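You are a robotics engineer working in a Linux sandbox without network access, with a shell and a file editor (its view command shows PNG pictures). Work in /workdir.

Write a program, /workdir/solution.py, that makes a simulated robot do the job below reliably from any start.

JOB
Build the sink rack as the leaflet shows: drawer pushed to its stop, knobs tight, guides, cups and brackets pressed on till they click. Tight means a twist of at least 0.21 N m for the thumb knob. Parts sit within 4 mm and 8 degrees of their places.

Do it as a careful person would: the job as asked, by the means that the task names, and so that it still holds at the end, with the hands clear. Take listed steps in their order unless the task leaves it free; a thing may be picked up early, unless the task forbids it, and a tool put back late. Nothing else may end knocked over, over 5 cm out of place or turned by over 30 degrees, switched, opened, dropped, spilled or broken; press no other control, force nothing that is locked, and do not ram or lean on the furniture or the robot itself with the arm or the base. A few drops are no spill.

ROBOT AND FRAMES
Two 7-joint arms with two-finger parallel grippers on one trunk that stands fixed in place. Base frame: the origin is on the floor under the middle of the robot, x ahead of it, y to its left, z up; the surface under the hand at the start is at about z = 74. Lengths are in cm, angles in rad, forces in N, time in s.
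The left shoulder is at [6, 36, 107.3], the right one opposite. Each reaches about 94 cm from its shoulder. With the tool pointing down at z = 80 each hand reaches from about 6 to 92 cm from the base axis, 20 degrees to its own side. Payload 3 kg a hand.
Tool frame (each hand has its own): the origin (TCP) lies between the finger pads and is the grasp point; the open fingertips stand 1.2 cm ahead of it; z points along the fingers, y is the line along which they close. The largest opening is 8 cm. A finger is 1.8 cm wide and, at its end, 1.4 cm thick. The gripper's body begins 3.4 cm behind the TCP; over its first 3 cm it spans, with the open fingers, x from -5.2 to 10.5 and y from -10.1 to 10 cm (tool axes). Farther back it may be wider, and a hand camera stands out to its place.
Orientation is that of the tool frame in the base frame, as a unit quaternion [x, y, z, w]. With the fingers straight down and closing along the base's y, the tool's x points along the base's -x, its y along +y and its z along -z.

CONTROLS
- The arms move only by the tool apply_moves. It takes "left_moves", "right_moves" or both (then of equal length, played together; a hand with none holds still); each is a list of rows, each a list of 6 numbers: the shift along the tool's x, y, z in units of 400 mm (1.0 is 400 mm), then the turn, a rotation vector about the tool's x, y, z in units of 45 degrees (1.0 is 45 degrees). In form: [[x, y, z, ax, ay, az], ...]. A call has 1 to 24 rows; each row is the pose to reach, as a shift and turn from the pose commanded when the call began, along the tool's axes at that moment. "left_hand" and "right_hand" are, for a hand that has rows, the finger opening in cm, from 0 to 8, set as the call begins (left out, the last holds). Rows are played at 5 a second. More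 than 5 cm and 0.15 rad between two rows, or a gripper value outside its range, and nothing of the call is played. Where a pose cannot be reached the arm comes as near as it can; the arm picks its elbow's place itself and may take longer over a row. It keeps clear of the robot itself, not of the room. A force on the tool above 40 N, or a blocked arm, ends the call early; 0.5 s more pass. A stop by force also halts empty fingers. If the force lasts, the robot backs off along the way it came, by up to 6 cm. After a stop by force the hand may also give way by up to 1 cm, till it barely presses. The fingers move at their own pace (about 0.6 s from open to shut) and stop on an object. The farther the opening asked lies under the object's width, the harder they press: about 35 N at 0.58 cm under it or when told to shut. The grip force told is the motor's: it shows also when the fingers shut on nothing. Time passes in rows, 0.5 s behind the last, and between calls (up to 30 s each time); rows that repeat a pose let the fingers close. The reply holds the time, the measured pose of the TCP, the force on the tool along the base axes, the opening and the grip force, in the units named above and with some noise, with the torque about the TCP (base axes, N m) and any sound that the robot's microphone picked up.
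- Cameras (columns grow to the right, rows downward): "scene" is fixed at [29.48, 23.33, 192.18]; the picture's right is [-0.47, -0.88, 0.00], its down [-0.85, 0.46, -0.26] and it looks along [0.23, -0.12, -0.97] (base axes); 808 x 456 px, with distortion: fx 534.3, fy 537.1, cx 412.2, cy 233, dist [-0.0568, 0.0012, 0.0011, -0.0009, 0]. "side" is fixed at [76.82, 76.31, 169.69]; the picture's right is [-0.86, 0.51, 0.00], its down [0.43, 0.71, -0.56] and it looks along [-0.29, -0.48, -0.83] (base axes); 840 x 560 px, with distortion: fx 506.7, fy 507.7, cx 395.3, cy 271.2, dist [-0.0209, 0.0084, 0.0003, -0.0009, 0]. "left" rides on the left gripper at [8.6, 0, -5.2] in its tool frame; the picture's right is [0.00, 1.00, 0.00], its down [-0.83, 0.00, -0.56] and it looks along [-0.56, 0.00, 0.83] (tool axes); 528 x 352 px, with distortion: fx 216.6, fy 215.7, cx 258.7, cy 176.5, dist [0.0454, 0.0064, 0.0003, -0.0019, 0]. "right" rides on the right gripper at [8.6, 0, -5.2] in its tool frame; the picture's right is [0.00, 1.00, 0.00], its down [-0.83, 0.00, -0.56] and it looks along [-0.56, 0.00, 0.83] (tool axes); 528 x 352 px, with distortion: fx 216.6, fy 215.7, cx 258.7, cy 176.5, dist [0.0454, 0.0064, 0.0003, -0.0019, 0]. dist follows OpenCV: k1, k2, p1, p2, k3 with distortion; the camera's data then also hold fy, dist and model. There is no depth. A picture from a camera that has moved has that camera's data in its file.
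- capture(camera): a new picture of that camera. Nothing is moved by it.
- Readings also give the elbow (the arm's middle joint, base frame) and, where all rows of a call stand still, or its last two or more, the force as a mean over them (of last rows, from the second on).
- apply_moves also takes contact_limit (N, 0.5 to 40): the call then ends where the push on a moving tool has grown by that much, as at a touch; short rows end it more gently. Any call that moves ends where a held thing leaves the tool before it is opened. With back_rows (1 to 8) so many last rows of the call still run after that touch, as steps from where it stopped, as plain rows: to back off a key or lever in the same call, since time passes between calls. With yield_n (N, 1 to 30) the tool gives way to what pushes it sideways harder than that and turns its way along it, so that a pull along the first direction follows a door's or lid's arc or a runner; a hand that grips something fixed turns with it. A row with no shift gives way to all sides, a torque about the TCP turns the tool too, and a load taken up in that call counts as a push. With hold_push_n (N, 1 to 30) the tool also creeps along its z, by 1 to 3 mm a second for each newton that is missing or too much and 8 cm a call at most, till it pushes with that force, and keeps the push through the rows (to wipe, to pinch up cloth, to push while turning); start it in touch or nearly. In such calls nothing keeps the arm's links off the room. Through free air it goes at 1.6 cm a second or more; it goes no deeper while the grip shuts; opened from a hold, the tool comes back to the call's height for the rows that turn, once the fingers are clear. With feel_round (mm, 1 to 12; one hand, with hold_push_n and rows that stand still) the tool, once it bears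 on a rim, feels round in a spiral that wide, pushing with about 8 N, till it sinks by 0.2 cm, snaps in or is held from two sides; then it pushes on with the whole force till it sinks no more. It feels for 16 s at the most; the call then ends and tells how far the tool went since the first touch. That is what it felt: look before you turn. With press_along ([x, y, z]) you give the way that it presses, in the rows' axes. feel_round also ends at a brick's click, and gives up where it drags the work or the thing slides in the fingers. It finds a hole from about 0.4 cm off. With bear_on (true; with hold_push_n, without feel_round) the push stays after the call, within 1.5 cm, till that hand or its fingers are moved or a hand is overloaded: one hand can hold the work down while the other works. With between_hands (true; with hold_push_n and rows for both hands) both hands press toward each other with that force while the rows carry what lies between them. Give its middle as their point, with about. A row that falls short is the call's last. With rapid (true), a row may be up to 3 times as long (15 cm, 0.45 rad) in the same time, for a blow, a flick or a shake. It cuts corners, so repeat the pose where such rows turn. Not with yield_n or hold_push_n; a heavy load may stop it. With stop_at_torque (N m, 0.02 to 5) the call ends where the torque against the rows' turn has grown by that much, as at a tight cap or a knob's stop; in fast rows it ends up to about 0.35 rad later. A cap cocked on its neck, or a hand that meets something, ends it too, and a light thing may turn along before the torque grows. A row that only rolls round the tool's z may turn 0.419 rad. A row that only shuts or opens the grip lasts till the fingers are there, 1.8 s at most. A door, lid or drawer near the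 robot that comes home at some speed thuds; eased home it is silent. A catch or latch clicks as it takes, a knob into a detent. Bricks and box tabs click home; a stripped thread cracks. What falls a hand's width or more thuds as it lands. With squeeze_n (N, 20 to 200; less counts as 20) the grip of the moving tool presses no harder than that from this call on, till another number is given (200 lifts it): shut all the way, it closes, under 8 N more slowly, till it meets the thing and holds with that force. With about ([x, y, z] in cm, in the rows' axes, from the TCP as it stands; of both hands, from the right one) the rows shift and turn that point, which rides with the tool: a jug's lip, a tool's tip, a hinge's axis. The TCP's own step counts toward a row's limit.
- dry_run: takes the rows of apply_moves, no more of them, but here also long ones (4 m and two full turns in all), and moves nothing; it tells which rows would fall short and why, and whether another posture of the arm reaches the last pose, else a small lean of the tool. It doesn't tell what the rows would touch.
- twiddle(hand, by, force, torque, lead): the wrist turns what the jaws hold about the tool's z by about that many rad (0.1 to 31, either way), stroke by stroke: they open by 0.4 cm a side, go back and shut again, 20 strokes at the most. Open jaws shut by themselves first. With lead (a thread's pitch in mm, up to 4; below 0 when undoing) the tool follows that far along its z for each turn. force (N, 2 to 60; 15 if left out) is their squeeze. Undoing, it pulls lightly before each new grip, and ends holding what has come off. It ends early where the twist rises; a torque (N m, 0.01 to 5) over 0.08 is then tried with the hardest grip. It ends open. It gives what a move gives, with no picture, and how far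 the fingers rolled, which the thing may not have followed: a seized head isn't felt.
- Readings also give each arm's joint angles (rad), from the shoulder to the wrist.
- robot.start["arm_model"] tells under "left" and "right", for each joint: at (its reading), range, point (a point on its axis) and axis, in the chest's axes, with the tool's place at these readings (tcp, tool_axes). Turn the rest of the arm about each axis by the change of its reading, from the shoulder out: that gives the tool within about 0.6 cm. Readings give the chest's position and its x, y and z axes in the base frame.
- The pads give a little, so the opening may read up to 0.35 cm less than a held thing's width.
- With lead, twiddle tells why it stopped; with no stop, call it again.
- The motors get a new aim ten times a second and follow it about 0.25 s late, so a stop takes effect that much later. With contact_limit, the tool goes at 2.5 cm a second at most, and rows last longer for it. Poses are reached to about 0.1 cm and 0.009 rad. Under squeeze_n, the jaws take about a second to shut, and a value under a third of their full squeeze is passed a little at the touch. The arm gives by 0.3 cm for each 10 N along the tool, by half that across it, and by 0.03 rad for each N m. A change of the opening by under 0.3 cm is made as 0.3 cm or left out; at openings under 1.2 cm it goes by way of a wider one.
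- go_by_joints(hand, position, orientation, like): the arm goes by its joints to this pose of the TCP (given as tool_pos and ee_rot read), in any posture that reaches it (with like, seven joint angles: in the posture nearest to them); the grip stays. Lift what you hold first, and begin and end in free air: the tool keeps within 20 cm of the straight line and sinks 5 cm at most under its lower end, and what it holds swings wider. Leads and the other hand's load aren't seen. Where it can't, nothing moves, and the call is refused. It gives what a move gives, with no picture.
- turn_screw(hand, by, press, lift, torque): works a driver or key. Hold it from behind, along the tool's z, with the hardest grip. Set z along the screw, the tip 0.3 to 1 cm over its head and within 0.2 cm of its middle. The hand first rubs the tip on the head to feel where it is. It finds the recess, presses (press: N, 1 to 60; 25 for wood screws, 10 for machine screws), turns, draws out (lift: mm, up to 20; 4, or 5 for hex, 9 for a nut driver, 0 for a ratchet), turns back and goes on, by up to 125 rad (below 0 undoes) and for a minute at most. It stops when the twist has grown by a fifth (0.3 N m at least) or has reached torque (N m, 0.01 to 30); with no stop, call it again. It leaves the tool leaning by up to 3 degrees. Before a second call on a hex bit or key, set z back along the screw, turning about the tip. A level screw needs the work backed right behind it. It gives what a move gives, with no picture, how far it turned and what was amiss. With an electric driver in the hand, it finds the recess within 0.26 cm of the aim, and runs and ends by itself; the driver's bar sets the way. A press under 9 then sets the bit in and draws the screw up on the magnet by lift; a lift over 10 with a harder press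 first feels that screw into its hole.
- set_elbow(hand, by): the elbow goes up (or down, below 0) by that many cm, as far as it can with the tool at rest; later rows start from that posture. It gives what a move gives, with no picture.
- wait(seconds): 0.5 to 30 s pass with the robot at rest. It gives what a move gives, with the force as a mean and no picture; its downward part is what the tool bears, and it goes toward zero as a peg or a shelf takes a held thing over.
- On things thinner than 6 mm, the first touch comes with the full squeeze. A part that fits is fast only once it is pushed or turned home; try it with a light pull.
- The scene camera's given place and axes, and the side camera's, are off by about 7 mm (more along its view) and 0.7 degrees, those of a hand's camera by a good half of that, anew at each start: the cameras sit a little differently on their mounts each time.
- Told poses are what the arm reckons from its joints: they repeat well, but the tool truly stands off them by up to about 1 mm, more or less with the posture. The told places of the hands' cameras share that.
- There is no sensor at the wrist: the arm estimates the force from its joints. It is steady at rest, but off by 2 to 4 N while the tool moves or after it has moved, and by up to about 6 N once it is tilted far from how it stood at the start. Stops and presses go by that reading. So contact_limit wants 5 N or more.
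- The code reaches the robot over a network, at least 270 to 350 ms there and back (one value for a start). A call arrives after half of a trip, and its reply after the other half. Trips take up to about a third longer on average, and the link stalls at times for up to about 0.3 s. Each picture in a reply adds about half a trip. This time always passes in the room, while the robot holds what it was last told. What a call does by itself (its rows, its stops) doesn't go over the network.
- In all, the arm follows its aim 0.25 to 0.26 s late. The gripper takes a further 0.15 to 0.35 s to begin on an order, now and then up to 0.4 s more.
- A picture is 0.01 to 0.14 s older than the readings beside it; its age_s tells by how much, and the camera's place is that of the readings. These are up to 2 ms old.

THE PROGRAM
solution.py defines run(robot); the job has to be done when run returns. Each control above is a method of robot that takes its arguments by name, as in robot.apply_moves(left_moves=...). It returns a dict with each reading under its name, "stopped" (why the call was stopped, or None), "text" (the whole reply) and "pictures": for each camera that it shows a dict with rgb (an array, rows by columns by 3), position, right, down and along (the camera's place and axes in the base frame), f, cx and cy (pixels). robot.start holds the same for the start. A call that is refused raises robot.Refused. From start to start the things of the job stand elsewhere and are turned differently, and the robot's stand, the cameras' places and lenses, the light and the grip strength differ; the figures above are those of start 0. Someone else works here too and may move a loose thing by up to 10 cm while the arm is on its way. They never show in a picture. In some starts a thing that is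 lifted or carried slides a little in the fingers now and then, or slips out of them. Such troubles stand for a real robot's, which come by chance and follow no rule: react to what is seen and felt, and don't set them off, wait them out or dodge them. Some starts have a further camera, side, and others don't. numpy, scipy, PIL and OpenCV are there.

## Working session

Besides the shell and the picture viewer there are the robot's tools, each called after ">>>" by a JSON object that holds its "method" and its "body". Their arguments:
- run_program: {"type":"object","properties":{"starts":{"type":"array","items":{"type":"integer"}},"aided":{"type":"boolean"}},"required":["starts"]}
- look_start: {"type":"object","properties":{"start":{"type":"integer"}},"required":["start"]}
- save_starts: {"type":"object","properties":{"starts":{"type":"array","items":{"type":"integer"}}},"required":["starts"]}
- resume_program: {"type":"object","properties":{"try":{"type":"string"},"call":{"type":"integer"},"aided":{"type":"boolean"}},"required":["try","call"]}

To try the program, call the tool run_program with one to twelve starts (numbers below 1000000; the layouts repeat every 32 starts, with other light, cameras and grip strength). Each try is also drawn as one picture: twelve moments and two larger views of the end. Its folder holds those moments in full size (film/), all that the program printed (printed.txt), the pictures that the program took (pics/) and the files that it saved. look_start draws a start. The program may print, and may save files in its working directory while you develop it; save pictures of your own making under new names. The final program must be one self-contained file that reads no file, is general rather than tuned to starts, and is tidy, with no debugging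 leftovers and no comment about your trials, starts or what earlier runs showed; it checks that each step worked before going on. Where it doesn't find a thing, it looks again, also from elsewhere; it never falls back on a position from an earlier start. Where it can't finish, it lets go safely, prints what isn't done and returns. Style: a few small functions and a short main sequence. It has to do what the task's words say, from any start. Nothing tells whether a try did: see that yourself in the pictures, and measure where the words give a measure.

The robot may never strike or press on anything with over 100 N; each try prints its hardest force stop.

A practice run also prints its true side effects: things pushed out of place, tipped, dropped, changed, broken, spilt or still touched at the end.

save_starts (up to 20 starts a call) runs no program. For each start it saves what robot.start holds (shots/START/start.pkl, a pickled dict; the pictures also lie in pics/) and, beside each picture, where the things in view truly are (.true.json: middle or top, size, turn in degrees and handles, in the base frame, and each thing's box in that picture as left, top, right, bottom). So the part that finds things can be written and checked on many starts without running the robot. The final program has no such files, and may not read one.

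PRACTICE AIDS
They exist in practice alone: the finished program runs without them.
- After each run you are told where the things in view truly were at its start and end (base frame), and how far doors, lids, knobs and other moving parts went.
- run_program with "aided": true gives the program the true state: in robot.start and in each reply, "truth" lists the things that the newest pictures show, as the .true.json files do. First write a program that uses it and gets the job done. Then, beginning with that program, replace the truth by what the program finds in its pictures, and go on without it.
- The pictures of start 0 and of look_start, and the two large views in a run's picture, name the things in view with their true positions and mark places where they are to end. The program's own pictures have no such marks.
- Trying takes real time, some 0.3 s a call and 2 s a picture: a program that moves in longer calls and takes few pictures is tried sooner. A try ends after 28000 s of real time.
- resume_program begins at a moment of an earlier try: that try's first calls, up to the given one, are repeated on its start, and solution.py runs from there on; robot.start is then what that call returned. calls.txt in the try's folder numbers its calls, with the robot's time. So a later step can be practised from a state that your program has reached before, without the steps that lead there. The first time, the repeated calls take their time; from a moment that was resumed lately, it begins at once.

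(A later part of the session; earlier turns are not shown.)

>>> {"method": "run_program", "body": {"starts": [33,35,36,37,38,39,40,41,43,44,59,61]}}

```text
start 33: the program ran to its end; ended at 2915 s after 1146 calls; force stops 0; side effects: none; picture: runs/023_start33/film.png
truly, at the start (base frame, cm): rack base middle [55.1, 2.6, 75.9], turned -95.0 degrees; rack drawer middle [57.7, -24.0, 77.4], turned -90.0 degrees; rack post middle [45.3, 42.6, 81.4], turned -90.0 degrees; rack post middle [45.3, 36.2, 81.4], turned -90.0 degrees; rack post middle [45.3, 29.8, 81.4], turned -90.0 degrees; rack post middle [45.3, 23.4, 81.4], turned -90.0 degrees; rack shelf middle [57.3, 33.0, 76.0], turned -90.0 degrees; rag rod middle [44.6, -36.0, 75.4], turned -88.0 degrees; drawer guide middle [70.0, -32.7, 74.5], turned -35.0 degrees; drawer guide middle [70.9, -23.0, 74.5], turned 157.0 degrees; thumb knob middle [31.5, 30.9, 75.4], turned 179.0 degrees; thumb knob middle [41.6, 55.9, 75.4], turned 79.0 degrees; thumb knob middle [42.3, 41.9, 75.8], turned -30.0 degrees; thumb knob middle [36.4, 4.2, 75.4], turned -33.0 degrees; brush cup middle [38.8, -9.7, 76.4], turned 150.0 degrees; rail bracket middle [51.6, -43.4, 74.8], turned 147.0 degrees
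truly, at the end (base frame, cm): rack base middle [55.5, 2.6, 75.9], turned -95.0 degrees; rack drawer middle [55.6, 2.6, 78.4], turned -95.0 degrees; rack post middle [59.9, -8.8, 82.4], turned -7.0 degrees; rack post middle [50.8, 14.1, 82.4], turned 83.0 degrees; rack post middle [48.9, -7.9, 82.4], turned 173.0 degrees; rack post middle [61.8, 13.1, 82.4], turned -97.0 degrees; rack shelf middle [55.3, 2.6, 89.5], turned -94.0 degrees; rag rod middle [45.4, 3.1, 89.5], turned -94.0 degrees; drawer guide middle [56.1, 11.5, 76.0], turned 85.0 degrees; drawer guide middle [54.6, -6.2, 76.0], turned -95.0 degrees; thumb knob middle [50.8, 14.1, 90.3], turned -44.0 degrees; thumb knob middle [61.8, 13.1, 90.3], turned 166.0 degrees; thumb knob middle [48.9, -7.9, 90.3], turned -106.0 degrees; thumb knob middle [59.9, -8.8, 90.3], turned 17.0 degrees; brush cup middle [64.8, 6.1, 88.3], turned -94.0 degrees; rail bracket middle [46.2, -2.5, 90.1], turned -94.0 degrees
secure True 6 0
failed [] cpu 188 MB 237

start 35: the program ran to its end; ended at 2772 s after 1063 calls; force stops 0; side effects: none; picture: runs/023_start35/film.png
truly, at the start (base frame, cm): rack base middle [58.7, 8.4, 75.9], turned -87.0 degrees; rack drawer middle [62.7, -19.0, 77.4], turned -90.0 degrees; rack post middle [51.5, 47.8, 81.4], turned -87.0 degrees; rack post middle [51.8, 41.4, 81.4], turned -87.0 degrees; rack post middle [52.1, 35.0, 81.4], turned -87.0 degrees; rack post middle [52.5, 28.6, 81.4], turned -87.0 degrees; rack shelf middle [63.9, 38.9, 76.0], turned -87.0 degrees; rag rod middle [37.4, -20.1, 74.7], turned 88.0 degrees; drawer guide middle [54.8, -44.3, 74.5], turned 37.0 degrees; drawer guide middle [41.2, -43.4, 74.5], turned -36.0 degrees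; thumb knob middle [35.8, 35.3, 75.4], turned 157.0 degrees; thumb knob middle [55.3, 56.3, 75.3], turned -38.0 degrees; thumb knob middle [43.3, 35.3, 75.8], turned 12.0 degrees; thumb knob middle [44.9, 8.9, 75.4], turned -93.0 degrees; brush cup middle [42.7, -3.9, 76.4], turned 0.0 degrees; rail bracket middle [67.5, -44.4, 74.8], turned -75.0 degrees
truly, at the end (base frame, cm): rack base middle [58.8, 8.6, 75.9], turned -86.0 degrees; rack drawer middle [59.0, 8.6, 78.4], turned -86.0 degrees; rack post middle [52.4, 19.1, 82.4], turned 3.0 degrees; rack post middle [65.0, -1.9, 82.4], turned 4.0 degrees; rack post middle [63.4, 19.9, 82.4], turned -87.0 degrees; rack post middle [54.1, -2.8, 82.4], turned 3.0 degrees; rack shelf middle [58.8, 8.6, 89.5], turned -85.0 degrees; rag rod middle [49.0, 7.9, 89.5], turned -85.0 degrees; drawer guide middle [58.1, 17.4, 76.0], turned -86.0 degrees; drawer guide middle [59.4, -0.3, 76.0], turned -86.0 degrees; thumb knob middle [63.4, 19.9, 90.3], turned -34.0 degrees; thumb knob middle [52.4, 19.1, 90.3], turned -95.0 degrees; thumb knob middle [54.1, -2.8, 90.3], turned -35.0 degrees; thumb knob middle [65.0, -1.9, 90.3], turned -31.0 degrees; brush cup middle [68.4, 5.2, 88.3], turned -86.0 degrees; rail bracket middle [49.7, 13.7, 90.1], turned -85.0 degrees
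secure True 6 0
failed [] cpu 154 MB 223

start 36: the program ran to its end; ended at 2831 s after 1216 calls; force stops 18, the hardest at 59 N; side effects: sr drawer on the floor; sr post0 on the floor; sr post1 on the floor; sr post2 on the floor; sr post3 on the floor; sr shelf on the floor; picture: runs/023_start36/film.png
truly, at the start (base frame, cm): rack base middle [60.9, 12.5, 75.9], turned -97.0 degrees; rack drawer middle [62.7, -14.0, 77.4], turned -90.0 degrees; rack post middle [50.3, 52.6, 81.4], turned -90.0 degrees; rack post middle [50.3, 46.2, 81.4], turned -90.0 degrees; rack post middle [50.3, 39.8, 81.4], turned -90.0 degrees; rack post middle [50.3, 33.4, 81.4], turned -90.0 degrees; rack shelf middle [62.3, 43.0, 76.0], turned -90.0 degrees; rag rod middle [40.6, -23.3, 75.1], turned 91.0 degrees; drawer guide middle [75.8, -29.4, 74.5], turned -8.0 degrees; drawer guide middle [53.5, -36.9, 74.5], turned -113.0 degrees; thumb knob middle [50.3, 65.8, 75.4], turned 138.0 degrees; thumb knob middle [44.2, 44.3, 75.8], turned -144.0 degrees; thumb knob middle [36.2, 47.2, 75.4], turned -170.0 degrees; thumb knob middle [44.9, 16.5, 75.4], turned 162.0 degrees; brush cup middle [70.3, -41.2, 76.4], turned -145.0 degrees; rail bracket middle [74.5, -13.3, 74.8], turned 84.0 degrees
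truly, at the end (base frame, cm): rack base middle [47.4, 20.2, 15.7], turned 92.0 degrees; rack drawer middle [29.7, 18.0, 3.0], turned 97.0 degrees; rack post middle [53.8, 9.4, 9.8], turned 4.0 degrees; rack post middle [55.1, 31.3, 9.8], turned 85.0 degrees; rack post middle [42.8, 9.4, 8.8], turned -178.0 degrees; rack post middle [35.8, 30.7, 0.8], turned -80.0 degrees; rack shelf middle [49.8, 20.5, 2.3], turned 87.0 degrees; rag rod middle [40.6, -23.3, 75.1], turned 91.0 degrees; drawer guide middle [47.6, 11.4, 15.7], turned -88.0 degrees; drawer guide middle [50.8, 29.9, 4.4], turned 177.0 degrees; thumb knob middle [54.5, 9.4, 2.0], turned 11.0 degrees; thumb knob middle [55.8, 31.3, 2.0], turned -99.0 degrees; thumb knob middle [57.9, 12.1, 75.3], turned 55.0 degrees; thumb knob middle [6.5, 23.9, 1.2], turned 81.0 degrees; brush cup middle [70.3, -41.2, 76.4], turned -145.0 degrees; rail bracket middle [74.5, -13.3, 74.8], turned 84.0 degrees
secure False 2 1
failed [10, 11] cpu 244 MB 264

start 37: the program ran to its end; ended at 2292 s after 956 calls; force stops 2, the hardest at 49 N; side effects: sr drawer on the floor; sr knob1 is still touched; picture: runs/023_start37/film.png
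truly, at the start (base frame, cm): rack base middle [70.7, -4.1, 75.9], turned -83.0 degrees; rack drawer middle [77.7, -29.0, 77.4], turned -90.0 degrees; rack post middle [63.0, 35.7, 81.4], turned -90.0 degrees; rack post middle [62.9, 29.3, 81.4], turned -90.0 degrees; rack post middle [62.9, 22.9, 81.4], turned -90.0 degrees; rack post middle [62.9, 16.5, 81.4], turned -90.0 degrees; rack shelf middle [74.9, 26.1, 76.0], turned -90.0 degrees; rag rod middle [60.5, -39.4, 75.5], turned 65.0 degrees; drawer guide middle [81.2, -45.5, 75.8], turned -90.0 degrees; drawer guide middle [51.9, -37.5, 74.5], turned 179.0 degrees; thumb knob middle [71.3, 45.8, 75.4], turned 84.0 degrees; thumb knob middle [53.0, 28.4, 75.9], turned -25.0 degrees; thumb knob middle [59.8, 41.5, 75.4], turned 88.0 degrees; thumb knob middle [53.6, -2.7, 75.4], turned 152.0 degrees; brush cup middle [53.9, -12.8, 76.4], turned 29.0 degrees; rail bracket middle [52.6, -46.1, 74.8], turned -88.0 degrees
truly, at the end (base frame, cm): rack base middle [70.3, -4.7, 75.9], turned -105.0 degrees; rack drawer middle [30.5, -0.4, 4.9], turned -89.0 degrees; rack post middle [45.6, -58.8, 89.4], turned -171.0 degrees; rack post middle [67.6, 7.3, 82.4], turned -105.0 degrees; rack post middle [65.3, -24.1, 75.2], turned -149.0 degrees; rack post middle [38.8, -61.3, 109.9], turned -169.0 degrees; rack shelf middle [36.1, -53.8, 99.5], turned -160.0 degrees; rag rod middle [60.5, -39.4, 75.5], turned 65.0 degrees; drawer guide middle [67.9, -13.4, 76.1], turned -105.0 degrees; drawer guide middle [72.4, 3.9, 76.0], turned 76.0 degrees; thumb knob middle [44.3, -51.0, 90.9], turned 5.0 degrees; thumb knob middle [38.2, -53.4, 112.4], turned 27.0 degrees; thumb knob middle [59.8, 41.5, 75.4], turned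 88.0 degrees; thumb knob middle [75.4, 23.5, 76.3], turned 61.0 degrees; brush cup middle [80.2, 46.4, 76.4], turned 120.0 degrees; rail bracket middle [52.6, -46.1, 74.8], turned -88.0 degrees
secure False 3 2
failed [8, 9] cpu 188 MB 274

start 38: the program ran to its end; ended at 4166 s after 1841 calls; force stops 9, the hardest at 42 N; side effects: sr knob2 on the floor; sr cup0 on the floor; picture: runs/023_start38/film.png
truly, at the start (base frame, cm): rack base middle [56.2, 7.7, 75.9], turned -78.0 degrees; rack drawer middle [57.7, -19.0, 77.4], turned -90.0 degrees; rack post middle [45.3, 47.6, 81.4], turned -90.0 degrees; rack post middle [45.3, 41.2, 81.4], turned -90.0 degrees; rack post middle [45.3, 34.8, 81.4], turned -90.0 degrees; rack post middle [45.3, 28.4, 81.4], turned -90.0 degrees; rack shelf middle [57.3, 38.0, 76.0], turned -90.0 degrees; rag rod middle [37.2, -23.0, 75.7], turned -90.0 degrees; drawer guide middle [63.2, -44.3, 74.5], turned 29.0 degrees; drawer guide middle [46.8, -44.9, 74.5], turned -100.0 degrees; thumb knob middle [32.2, 47.5, 75.4], turned 87.0 degrees; thumb knob middle [39.1, 56.1, 75.4], turned 126.0 degrees; thumb knob middle [32.1, 39.1, 75.4], turned -172.0 degrees; thumb knob middle [33.5, 0.4, 75.4], turned -128.0 degrees; brush cup middle [43.9, -13.7, 76.8], turned -5.0 degrees; rail bracket middle [48.3, -33.7, 75.2], turned 108.0 degrees
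truly, at the end (base frame, cm): rack base middle [63.6, 7.6, 75.9], turned -85.0 degrees; rack drawer middle [63.8, 7.6, 78.4], turned -85.0 degrees; rack post middle [68.1, 19.1, 82.5], turned -87.0 degrees; rack post middle [57.1, 18.1, 82.5], turned -87.0 degrees; rack post middle [58.9, -3.8, 82.4], turned -85.0 degrees; rack post middle [69.9, -2.9, 82.4], turned 93.0 degrees; rack shelf middle [63.6, 7.7, 89.5], turned -85.0 degrees; rag rod middle [37.2, -23.0, 75.7], turned -90.0 degrees; drawer guide middle [64.2, -1.3, 76.0], turned 95.0 degrees; drawer guide middle [62.7, 16.5, 76.0], turned 95.0 degrees; thumb knob middle [57.2, 18.1, 90.3], turned -172.0 degrees; thumb knob middle [69.9, -2.8, 90.3], turned 36.0 degrees; thumb knob middle [25.8, 66.8, 1.3], turned -30.0 degrees; thumb knob middle [68.1, 19.1, 90.3], turned -124.0 degrees; brush cup middle [37.6, 55.4, 2.4], turned 19.0 degrees; rail bracket middle [54.4, 12.8, 90.2], turned -85.0 degrees
secure True 5 0
failed [11, 15] cpu 258 MB 262

start 39: the program ran to its end; ended at 2810 s after 1056 calls; force stops 1, the hardest at 40 N; side effects: none; picture: runs/023_start39/film.png
truly, at the start (base frame, cm): rack base middle [63.7, 8.6, 75.9], turned -88.0 degrees; rack drawer middle [67.7, -19.0, 77.4], turned -90.0 degrees; rack post middle [56.7, 47.7, 81.4], turned -87.0 degrees; rack post middle [57.1, 41.3, 81.4], turned -87.0 degrees; rack post middle [57.4, 34.9, 81.4], turned -87.0 degrees; rack post middle [57.7, 28.5, 81.4], turned -87.0 degrees; rack shelf middle [69.2, 38.7, 76.0], turned -87.0 degrees; rag rod middle [66.7, -40.5, 74.7], turned 156.0 degrees; drawer guide middle [48.4, -44.4, 74.5], turned -61.0 degrees; drawer guide middle [56.2, -42.1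, 74.5], turned 10.0 degrees; thumb knob middle [41.3, 42.2, 75.4], turned 179.0 degrees; thumb knob middle [50.9, 39.1, 75.8], turned 71.0 degrees; thumb knob middle [44.6, 50.0, 75.7], turned 141.0 degrees; thumb knob middle [47.9, 3.9, 75.4], turned -157.0 degrees; brush cup middle [53.4, -13.6, 77.9], turned -90.0 degrees; rail bracket middle [79.7, -14.0, 74.8], turned -83.0 degrees
truly, at the end (base frame, cm): rack base middle [63.8, 8.5, 75.9], turned -88.0 degrees; rack drawer middle [63.9, 8.5, 78.4], turned -87.0 degrees; rack post middle [58.7, -2.7, 82.4], turned -89.0 degrees; rack post middle [69.6, -2.2, 82.4], turned -90.0 degrees; rack post middle [68.7, 19.8, 82.4], turned -89.0 degrees; rack post middle [57.7, 19.3, 82.4], turned -89.0 degrees; rack shelf middle [63.7, 8.5, 89.5], turned -87.0 degrees; rag rod middle [53.9, 8.0, 89.5], turned -87.0 degrees; drawer guide middle [64.1, -0.4, 76.0], turned 92.0 degrees; drawer guide middle [63.3, 17.4, 76.0], turned 93.0 degrees; thumb knob middle [68.7, 19.8, 90.3], turned -111.0 degrees; thumb knob middle [69.6, -2.2, 90.3], turned -178.0 degrees; thumb knob middle [58.7, -2.7, 90.3], turned 55.0 degrees; thumb knob middle [57.7, 19.3, 90.3], turned 64.0 degrees; brush cup middle [72.8, 13.2, 88.3], turned -87.0 degrees; rail bracket middle [54.8, 13.9, 90.1], turned -88.0 degrees
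secure True 6 0
failed [] cpu 161 MB 223

start 40: the program ran to its end; ended at 2572 s after 988 calls; force stops 1, the hardest at 40 N; side effects: none; picture: runs/023_start40/film.png
truly, at the start (base frame, cm): rack base middle [69.7, 12.2, 75.9], turned -91.0 degrees; rack drawer middle [72.7, -14.0, 77.4], turned -90.0 degrees; rack post middle [60.3, 52.6, 81.4], turned -90.0 degrees; rack post middle [60.3, 46.2, 81.4], turned -90.0 degrees; rack post middle [60.3, 39.8, 81.4], turned -90.0 degrees; rack post middle [60.3, 33.4, 81.4], turned -90.0 degrees; rack shelf middle [72.3, 43.0, 76.0], turned -90.0 degrees; rag rod middle [50.3, -32.9, 75.5], turned 83.0 degrees; drawer guide middle [79.9, -31.5, 75.7], turned -163.0 degrees; drawer guide middle [86.6, -37.8, 74.5], turned 12.0 degrees; thumb knob middle [47.8, 34.3, 75.6], turned -141.0 degrees; thumb knob middle [50.5, 44.6, 75.9], turned -37.0 degrees; thumb knob middle [73.9, 61.3, 75.4], turned 106.0 degrees; thumb knob middle [54.3, 9.9, 75.4], turned -179.0 degrees; brush cup middle [55.7, -0.2, 76.4], turned -90.0 degrees; rail bracket middle [47.9, -2.6, 74.8], turned -147.0 degrees
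truly, at the end (base frame, cm): rack base middle [69.8, 12.4, 75.9], turned -91.0 degrees; rack drawer middle [70.0, 12.4, 78.4], turned -91.0 degrees; rack post middle [64.4, 23.5, 82.4], turned -3.0 degrees; rack post middle [64.0, 1.6, 82.4], turned -93.0 degrees; rack post middle [74.9, 1.3, 82.4], turned -93.0 degrees; rack post middle [75.4, 23.3, 82.4], turned -93.0 degrees; rack shelf middle [69.8, 12.6, 89.5], turned -91.0 degrees; rag rod middle [60.0, 12.7, 89.5], turned -91.0 degrees; drawer guide middle [69.9, 21.3, 76.0], turned -91.0 degrees; drawer guide middle [69.5, 3.5, 76.0], turned 90.0 degrees; thumb knob middle [75.4, 23.3, 90.3], turned 147.0 degrees; thumb knob middle [64.0, 1.6, 90.3], turned 37.0 degrees; thumb knob middle [74.9, 1.3, 90.3], turned 140.0 degrees; thumb knob middle [64.5, 23.5, 90.3], turned 149.0 degrees; brush cup middle [79.1, 16.5, 88.3], turned -91.0 degrees; rail bracket middle [61.0, 7.0, 90.1], turned -91.0 degrees
secure True 6 0
failed [] cpu 141 MB 235

start 41: the program ran to its end; ended at 2803 s after 1109 calls; force stops 0; side effects: none; picture: runs/023_start41/film.png
truly, at the start (base frame, cm): rack base middle [68.8, 7.5, 75.9], turned -90.0 degrees; rack drawer middle [72.7, -19.0, 77.4], turned -90.0 degrees; rack post middle [60.3, 47.6, 81.4], turned -90.0 degrees; rack post middle [60.3, 41.2, 81.4], turned -90.0 degrees; rack post middle [60.3, 34.8, 81.4], turned -90.0 degrees; rack post middle [60.3, 28.4, 81.4], turned -90.0 degrees; rack shelf middle [72.3, 38.0, 76.0], turned -90.0 degrees; rag rod middle [76.1, -42.2, 74.7], turned 143.0 degrees; drawer guide middle [58.7, -18.9, 74.9], turned 69.0 degrees; drawer guide middle [57.7, -43.2, 74.5], turned -27.0 degrees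; thumb knob middle [51.1, 59.8, 75.4], turned -150.0 degrees; thumb knob middle [52.4, 46.0, 75.9], turned -97.0 degrees; thumb knob middle [46.6, 28.8, 75.4], turned -55.0 degrees; thumb knob middle [80.5, 21.8, 75.4], turned 176.0 degrees; brush cup middle [56.6, -4.6, 76.4], turned -84.0 degrees; rail bracket middle [45.1, -34.2, 74.8], turned -122.0 degrees
truly, at the end (base frame, cm): rack base middle [69.0, 7.5, 75.9], turned -90.0 degrees; rack drawer middle [69.2, 7.5, 78.4], turned -90.0 degrees; rack post middle [63.3, -3.4, 82.4], turned -2.0 degrees; rack post middle [74.3, -3.5, 82.4], turned -92.0 degrees; rack post middle [74.5, 18.5, 82.4], turned -92.0 degrees; rack post middle [63.5, 18.6, 82.4], turned -93.0 degrees; rack shelf middle [69.0, 7.6, 89.5], turned -90.0 degrees; rag rod middle [59.1, 7.8, 89.5], turned -90.0 degrees; drawer guide middle [69.0, 16.4, 76.0], turned -90.0 degrees; drawer guide middle [68.8, -1.4, 76.0], turned -90.0 degrees; thumb knob middle [74.3, -3.5, 90.3], turned 173.0 degrees; thumb knob middle [63.3, -3.4, 90.3], turned -69.0 degrees; thumb knob middle [63.5, 18.6, 90.3], turned 91.0 degrees; thumb knob middle [74.5, 18.5, 90.3], turned -16.0 degrees; brush cup middle [78.3, 11.8, 88.3], turned -90.0 degrees; rail bracket middle [60.3, 13.5, 90.1], turned -90.0 degrees
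secure True 6 0
failed [] cpu 163 MB 231

start 43: the program ran to its end; ended at 3161 s after 1209 calls; force stops 0; side effects: none; picture: runs/023_start43/film.png
truly, at the start (base frame, cm): rack base middle [65.7, 5.2, 75.9], turned -87.0 degrees; rack drawer middle [67.7, -19.0, 77.4], turned -90.0 degrees; rack post middle [55.3, 47.6, 81.4], turned -90.0 degrees; rack post middle [55.3, 41.2, 81.4], turned -90.0 degrees; rack post middle [55.3, 34.8, 81.4], turned -90.0 degrees; rack post middle [55.3, 28.4, 81.4], turned -90.0 degrees; rack shelf middle [67.3, 38.0, 76.0], turned -90.0 degrees; rag rod middle [41.2, -17.8, 74.7], turned 89.0 degrees; drawer guide middle [42.6, -33.3, 75.2], turned 180.0 degrees; drawer guide middle [81.1, -37.7, 74.5], turned -26.0 degrees; thumb knob middle [47.6, 56.4, 75.4], turned -81.0 degrees; thumb knob middle [53.1, 60.0, 75.4], turned 126.0 degrees; thumb knob middle [42.0, 50.5, 75.4], turned -174.0 degrees; thumb knob middle [54.3, 3.8, 75.4], turned -9.0 degrees; brush cup middle [56.2, -12.5, 77.1], turned -89.0 degrees; rail bracket middle [51.5, -3.8, 74.8], turned 136.0 degrees
truly, at the end (base frame, cm): rack base middle [65.8, 5.3, 75.9], turned -88.0 degrees; rack drawer middle [65.9, 5.2, 78.4], turned -88.0 degrees; rack post middle [70.7, 16.5, 82.4], turned -180.0 degrees; rack post middle [71.6, -5.5, 82.4], turned -89.0 degrees; rack post middle [60.6, -6.0, 82.4], turned -90.0 degrees; rack post middle [59.8, 16.0, 82.4], turned -90.0 degrees; rack shelf middle [65.8, 5.4, 89.5], turned -88.0 degrees; rag rod middle [56.0, 4.8, 89.5], turned 92.0 degrees; drawer guide middle [66.0, -3.6, 76.0], turned 92.0 degrees; drawer guide middle [65.3, 14.2, 76.0], turned -87.0 degrees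; thumb knob middle [71.6, -5.5, 90.3], turned 150.0 degrees; thumb knob middle [59.8, 16.0, 90.3], turned 25.0 degrees; thumb knob middle [60.6, -6.0, 90.3], turned -7.0 degrees; thumb knob middle [70.7, 16.5, 90.3], turned -131.0 degrees; brush cup middle [75.2, 1.6, 88.3], turned -88.0 degrees; rail bracket middle [56.8, 10.8, 90.1], turned -87.0 degrees
secure True 6 0
failed [] cpu 191 MB 240

start 44: the program ran to its end; ended at 3649 s after 1387 calls; force stops 9, the hardest at 40 N; side effects: none; picture: runs/023_start44/film.png
truly, at the start (base frame, cm): rack base middle [55.4, -3.3, 75.9], turned -93.0 degrees; rack drawer middle [57.7, -29.0, 77.4], turned -90.0 degrees; rack post middle [45.3, 37.6, 81.4], turned -90.0 degrees; rack post middle [45.3, 31.2, 81.4], turned -90.0 degrees; rack post middle [45.3, 24.8, 81.4], turned -90.0 degrees; rack post middle [45.3, 18.4, 81.4], turned -90.0 degrees; rack shelf middle [57.3, 28.0, 76.0], turned -90.0 degrees; rag rod middle [63.5, -51.8, 74.7], turned 152.0 degrees; drawer guide middle [44.7, -54.1, 74.5], turned 112.0 degrees; drawer guide middle [45.8, -42.0, 74.9], turned 8.0 degrees; thumb knob middle [36.6, 21.9, 75.8], turned -29.0 degrees; thumb knob middle [31.8, 28.7, 75.4], turned -94.0 degrees; thumb knob middle [40.9, 30.7, 75.8], turned 172.0 degrees; thumb knob middle [36.6, 0.9, 75.4], turned 86.0 degrees; brush cup middle [43.4, -23.6, 77.9], turned -90.0 degrees; rail bracket middle [68.6, -6.8, 74.8], turned -102.0 degrees
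truly, at the end (base frame, cm): rack base middle [58.4, -4.7, 75.9], turned -93.0 degrees; rack drawer middle [58.6, -4.6, 78.4], turned -93.0 degrees; rack post middle [52.4, -15.4, 82.6], turned 85.0 degrees; rack post middle [53.3, 6.5, 82.6], turned -95.0 degrees; rack post middle [64.3, 6.0, 82.5], turned 86.0 degrees; rack post middle [63.3, -16.0, 82.5], turned 86.0 degrees; rack shelf middle [58.5, -4.8, 89.6], turned -93.0 degrees; rag rod middle [63.5, -51.8, 74.7], turned 152.0 degrees; drawer guide middle [58.7, 4.2, 76.0], turned -93.0 degrees; drawer guide middle [57.9, -13.6, 76.0], turned 88.0 degrees; thumb knob middle [52.4, -15.4, 90.4], turned -129.0 degrees; thumb knob middle [64.4, 6.0, 90.3], turned 162.0 degrees; thumb knob middle [53.4, 6.5, 90.4], turned -35.0 degrees; thumb knob middle [63.4, -16.0, 90.3], turned -126.0 degrees; brush cup middle [67.9, -1.0, 88.3], turned -93.0 degrees; rail bracket middle [50.1, 1.4, 90.3], turned -92.0 degrees
secure True 6 0
failed ['time'] cpu 303 MB 276

start 59: the program ran to its end; ended at 2675 s after 984 calls; force stops 0; side effects: none; picture: runs/023_start59/film.png
truly, at the start (base frame, cm): rack base middle [61.1, 16.2, 75.9], turned -92.0 degrees; rack drawer middle [62.7, -9.0, 77.4], turned -90.0 degrees; rack post middle [50.3, 57.6, 81.4], turned -90.0 degrees; rack post middle [50.3, 51.2, 81.4], turned -90.0 degrees; rack post middle [50.3, 44.8, 81.4], turned -90.0 degrees; rack post middle [50.3, 38.4, 81.4], turned -90.0 degrees; rack shelf middle [62.3, 48.0, 76.0], turned -90.0 degrees; rag rod middle [42.2, -13.0, 75.7], turned -90.0 degrees; drawer guide middle [83.4, -25.9, 74.5], turned -79.0 degrees; drawer guide middle [53.4, -26.2, 75.7], turned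 47.0 degrees; thumb knob middle [36.5, 52.6, 75.4], turned 8.0 degrees; thumb knob middle [40.8, 45.2, 75.9], turned -33.0 degrees; thumb knob middle [43.1, 65.8, 75.3], turned -28.0 degrees; thumb knob middle [48.0, 27.0, 75.4], turned -101.0 degrees; brush cup middle [48.4, -3.6, 77.9], turned -90.0 degrees; rail bracket middle [43.9, -32.5, 74.8], turned -39.0 degrees
truly, at the end (base frame, cm): rack base middle [61.3, 16.0, 75.9], turned -91.0 degrees; rack drawer middle [61.4, 16.0, 78.4], turned -91.0 degrees; rack post middle [66.4, 4.9, 82.4], turned -1.0 degrees; rack post middle [67.0, 27.0, 82.4], turned -1.0 degrees; rack post middle [56.0, 27.2, 82.4], turned -3.0 degrees; rack post middle [55.4, 5.2, 82.4], turned 176.0 degrees; rack shelf middle [61.2, 16.1, 89.5], turned -91.0 degrees; rag rod middle [51.4, 16.4, 89.5], turned -91.0 degrees; drawer guide middle [61.0, 7.1, 76.0], turned 89.0 degrees; thumb knob middle [55.4, 5.2, 90.3], turned 132.0 degrees; thumb knob middle [56.0, 27.2, 90.3], turned 151.0 degrees; thumb knob middle [66.4, 4.9, 90.3], turned -138.0 degrees; thumb knob middle [67.0, 27.0, 90.3], turned -24.0 degrees; brush cup middle [70.6, 20.1, 88.3], turned -91.0 degrees; rail bracket middle [52.4, 10.4, 90.1], turned -91.0 degrees; brush cup middle [70.4, 11.7, 88.3], turned -91.0 degrees
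secure True 6 0
failed [] cpu 155 MB 233

start 61: the program ran to its end; ended at 2586 s after 967 calls; force stops 0; side effects: none; picture: runs/023_start61/film.png
truly, at the start (base frame, cm): rack base middle [64.1, 12.9, 75.9], turned -73.0 degrees; rack drawer middle [67.7, -14.0, 77.4], turned -90.0 degrees; rack post middle [53.2, 53.0, 81.4], turned -91.0 degrees; rack post middle [53.0, 46.6, 81.4], turned -91.0 degrees; rack post middle [52.9, 40.2, 81.4], turned -91.0 degrees; rack post middle [52.7, 33.8, 81.4], turned -91.0 degrees; rack shelf middle [65.0, 43.1, 76.0], turned -91.0 degrees; rag rod middle [47.2, -18.0, 75.7], turned -90.0 degrees; drawer guide middle [66.9, -38.0, 74.5], turned 81.0 degrees; drawer guide middle [40.9, -20.8, 74.5], turned -89.0 degrees; thumb knob middle [45.7, 42.6, 75.8], turned 113.0 degrees; thumb knob middle [47.9, 51.4, 75.8], turned -91.0 degrees; thumb knob middle [41.1, 19.4, 75.4], turned -147.0 degrees; thumb knob middle [46.8, 4.3, 75.4], turned -175.0 degrees; brush cup middle [53.4, -8.6, 77.9], turned -90.0 degrees; rail bracket middle [79.2, -34.1, 74.8], turned -104.0 degrees
truly, at the end (base frame, cm): rack base middle [64.0, 12.8, 75.9], turned -73.0 degrees; rack drawer middle [64.2, 12.8, 78.4], turned -73.0 degrees; rack post middle [61.8, 0.6, 82.4], turned 16.0 degrees; rack post middle [72.3, 3.8, 82.4], turned 15.0 degrees; rack post middle [55.5, 21.8, 82.4], turned -74.0 degrees; rack post middle [66.0, 24.9, 82.4], turned -75.0 degrees; rack shelf middle [63.9, 12.9, 89.5], turned -73.0 degrees; rag rod middle [54.5, 10.1, 89.5], turned -73.0 degrees; drawer guide middle [61.4, 21.3, 76.0], turned -73.0 degrees; drawer guide middle [66.4, 4.3, 76.0], turned -73.0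 degrees; thumb knob middle [55.5, 21.8, 90.3], turned 27.0 degrees; thumb knob middle [61.8, 0.6, 90.3], turned 157.0 degrees; thumb knob middle [66.0, 24.9, 90.3], turned 171.0 degrees; thumb knob middle [72.3, 3.9, 90.3], turned -137.0 degrees; brush cup middle [73.9, 11.5, 88.3], turned -74.0 degrees; rail bracket middle [53.9, 15.9, 90.1], turned -73.0 degrees
secure True 6 0
failed [] cpu 151 MB 233
```

```bash
cd /workdir && ls runs | tail -20 && wc -l src/*.py && cat dev/lg.py
```

```text
021_start21
021_start24
021_start25
021_start26
021_start28
021_start30
021_start31
022_start28
023_start33
023_start35
023_start36
023_start37
023_start38
023_start39
023_start40
023_start41
023_start43
023_start44
023_start59
023_start61
   202 src/a_geom.py
   312 src/b_models.py
   291 src/c_motion.py
   460 src/d_vision.py
   131 src/e_look.py
   181 src/f_stock.py
   433 src/g_hold.py
   333 src/h_fit.py
  2343 total
import sys,glob,re
run,start=sys.argv[1:3]; t0=float(sys.argv[3]) if len(sys.argv)>3 else 0; t1=float(sys.argv[4]) if len(sys.argv)>4 else 1e9; w=int(sys.argv[5]) if len(sys.argv)>5 else 170
on=False
for l in open('/workdir/runs/%03d_start%s/log.txt'%(int(run),start)):
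    m=re.match(r'\s*(\d+) ',l)
    if m: on=t0<=float(m.group(1))<=t1
    if on: print(re.sub(r' +',' ',l.rstrip())[:w])
```

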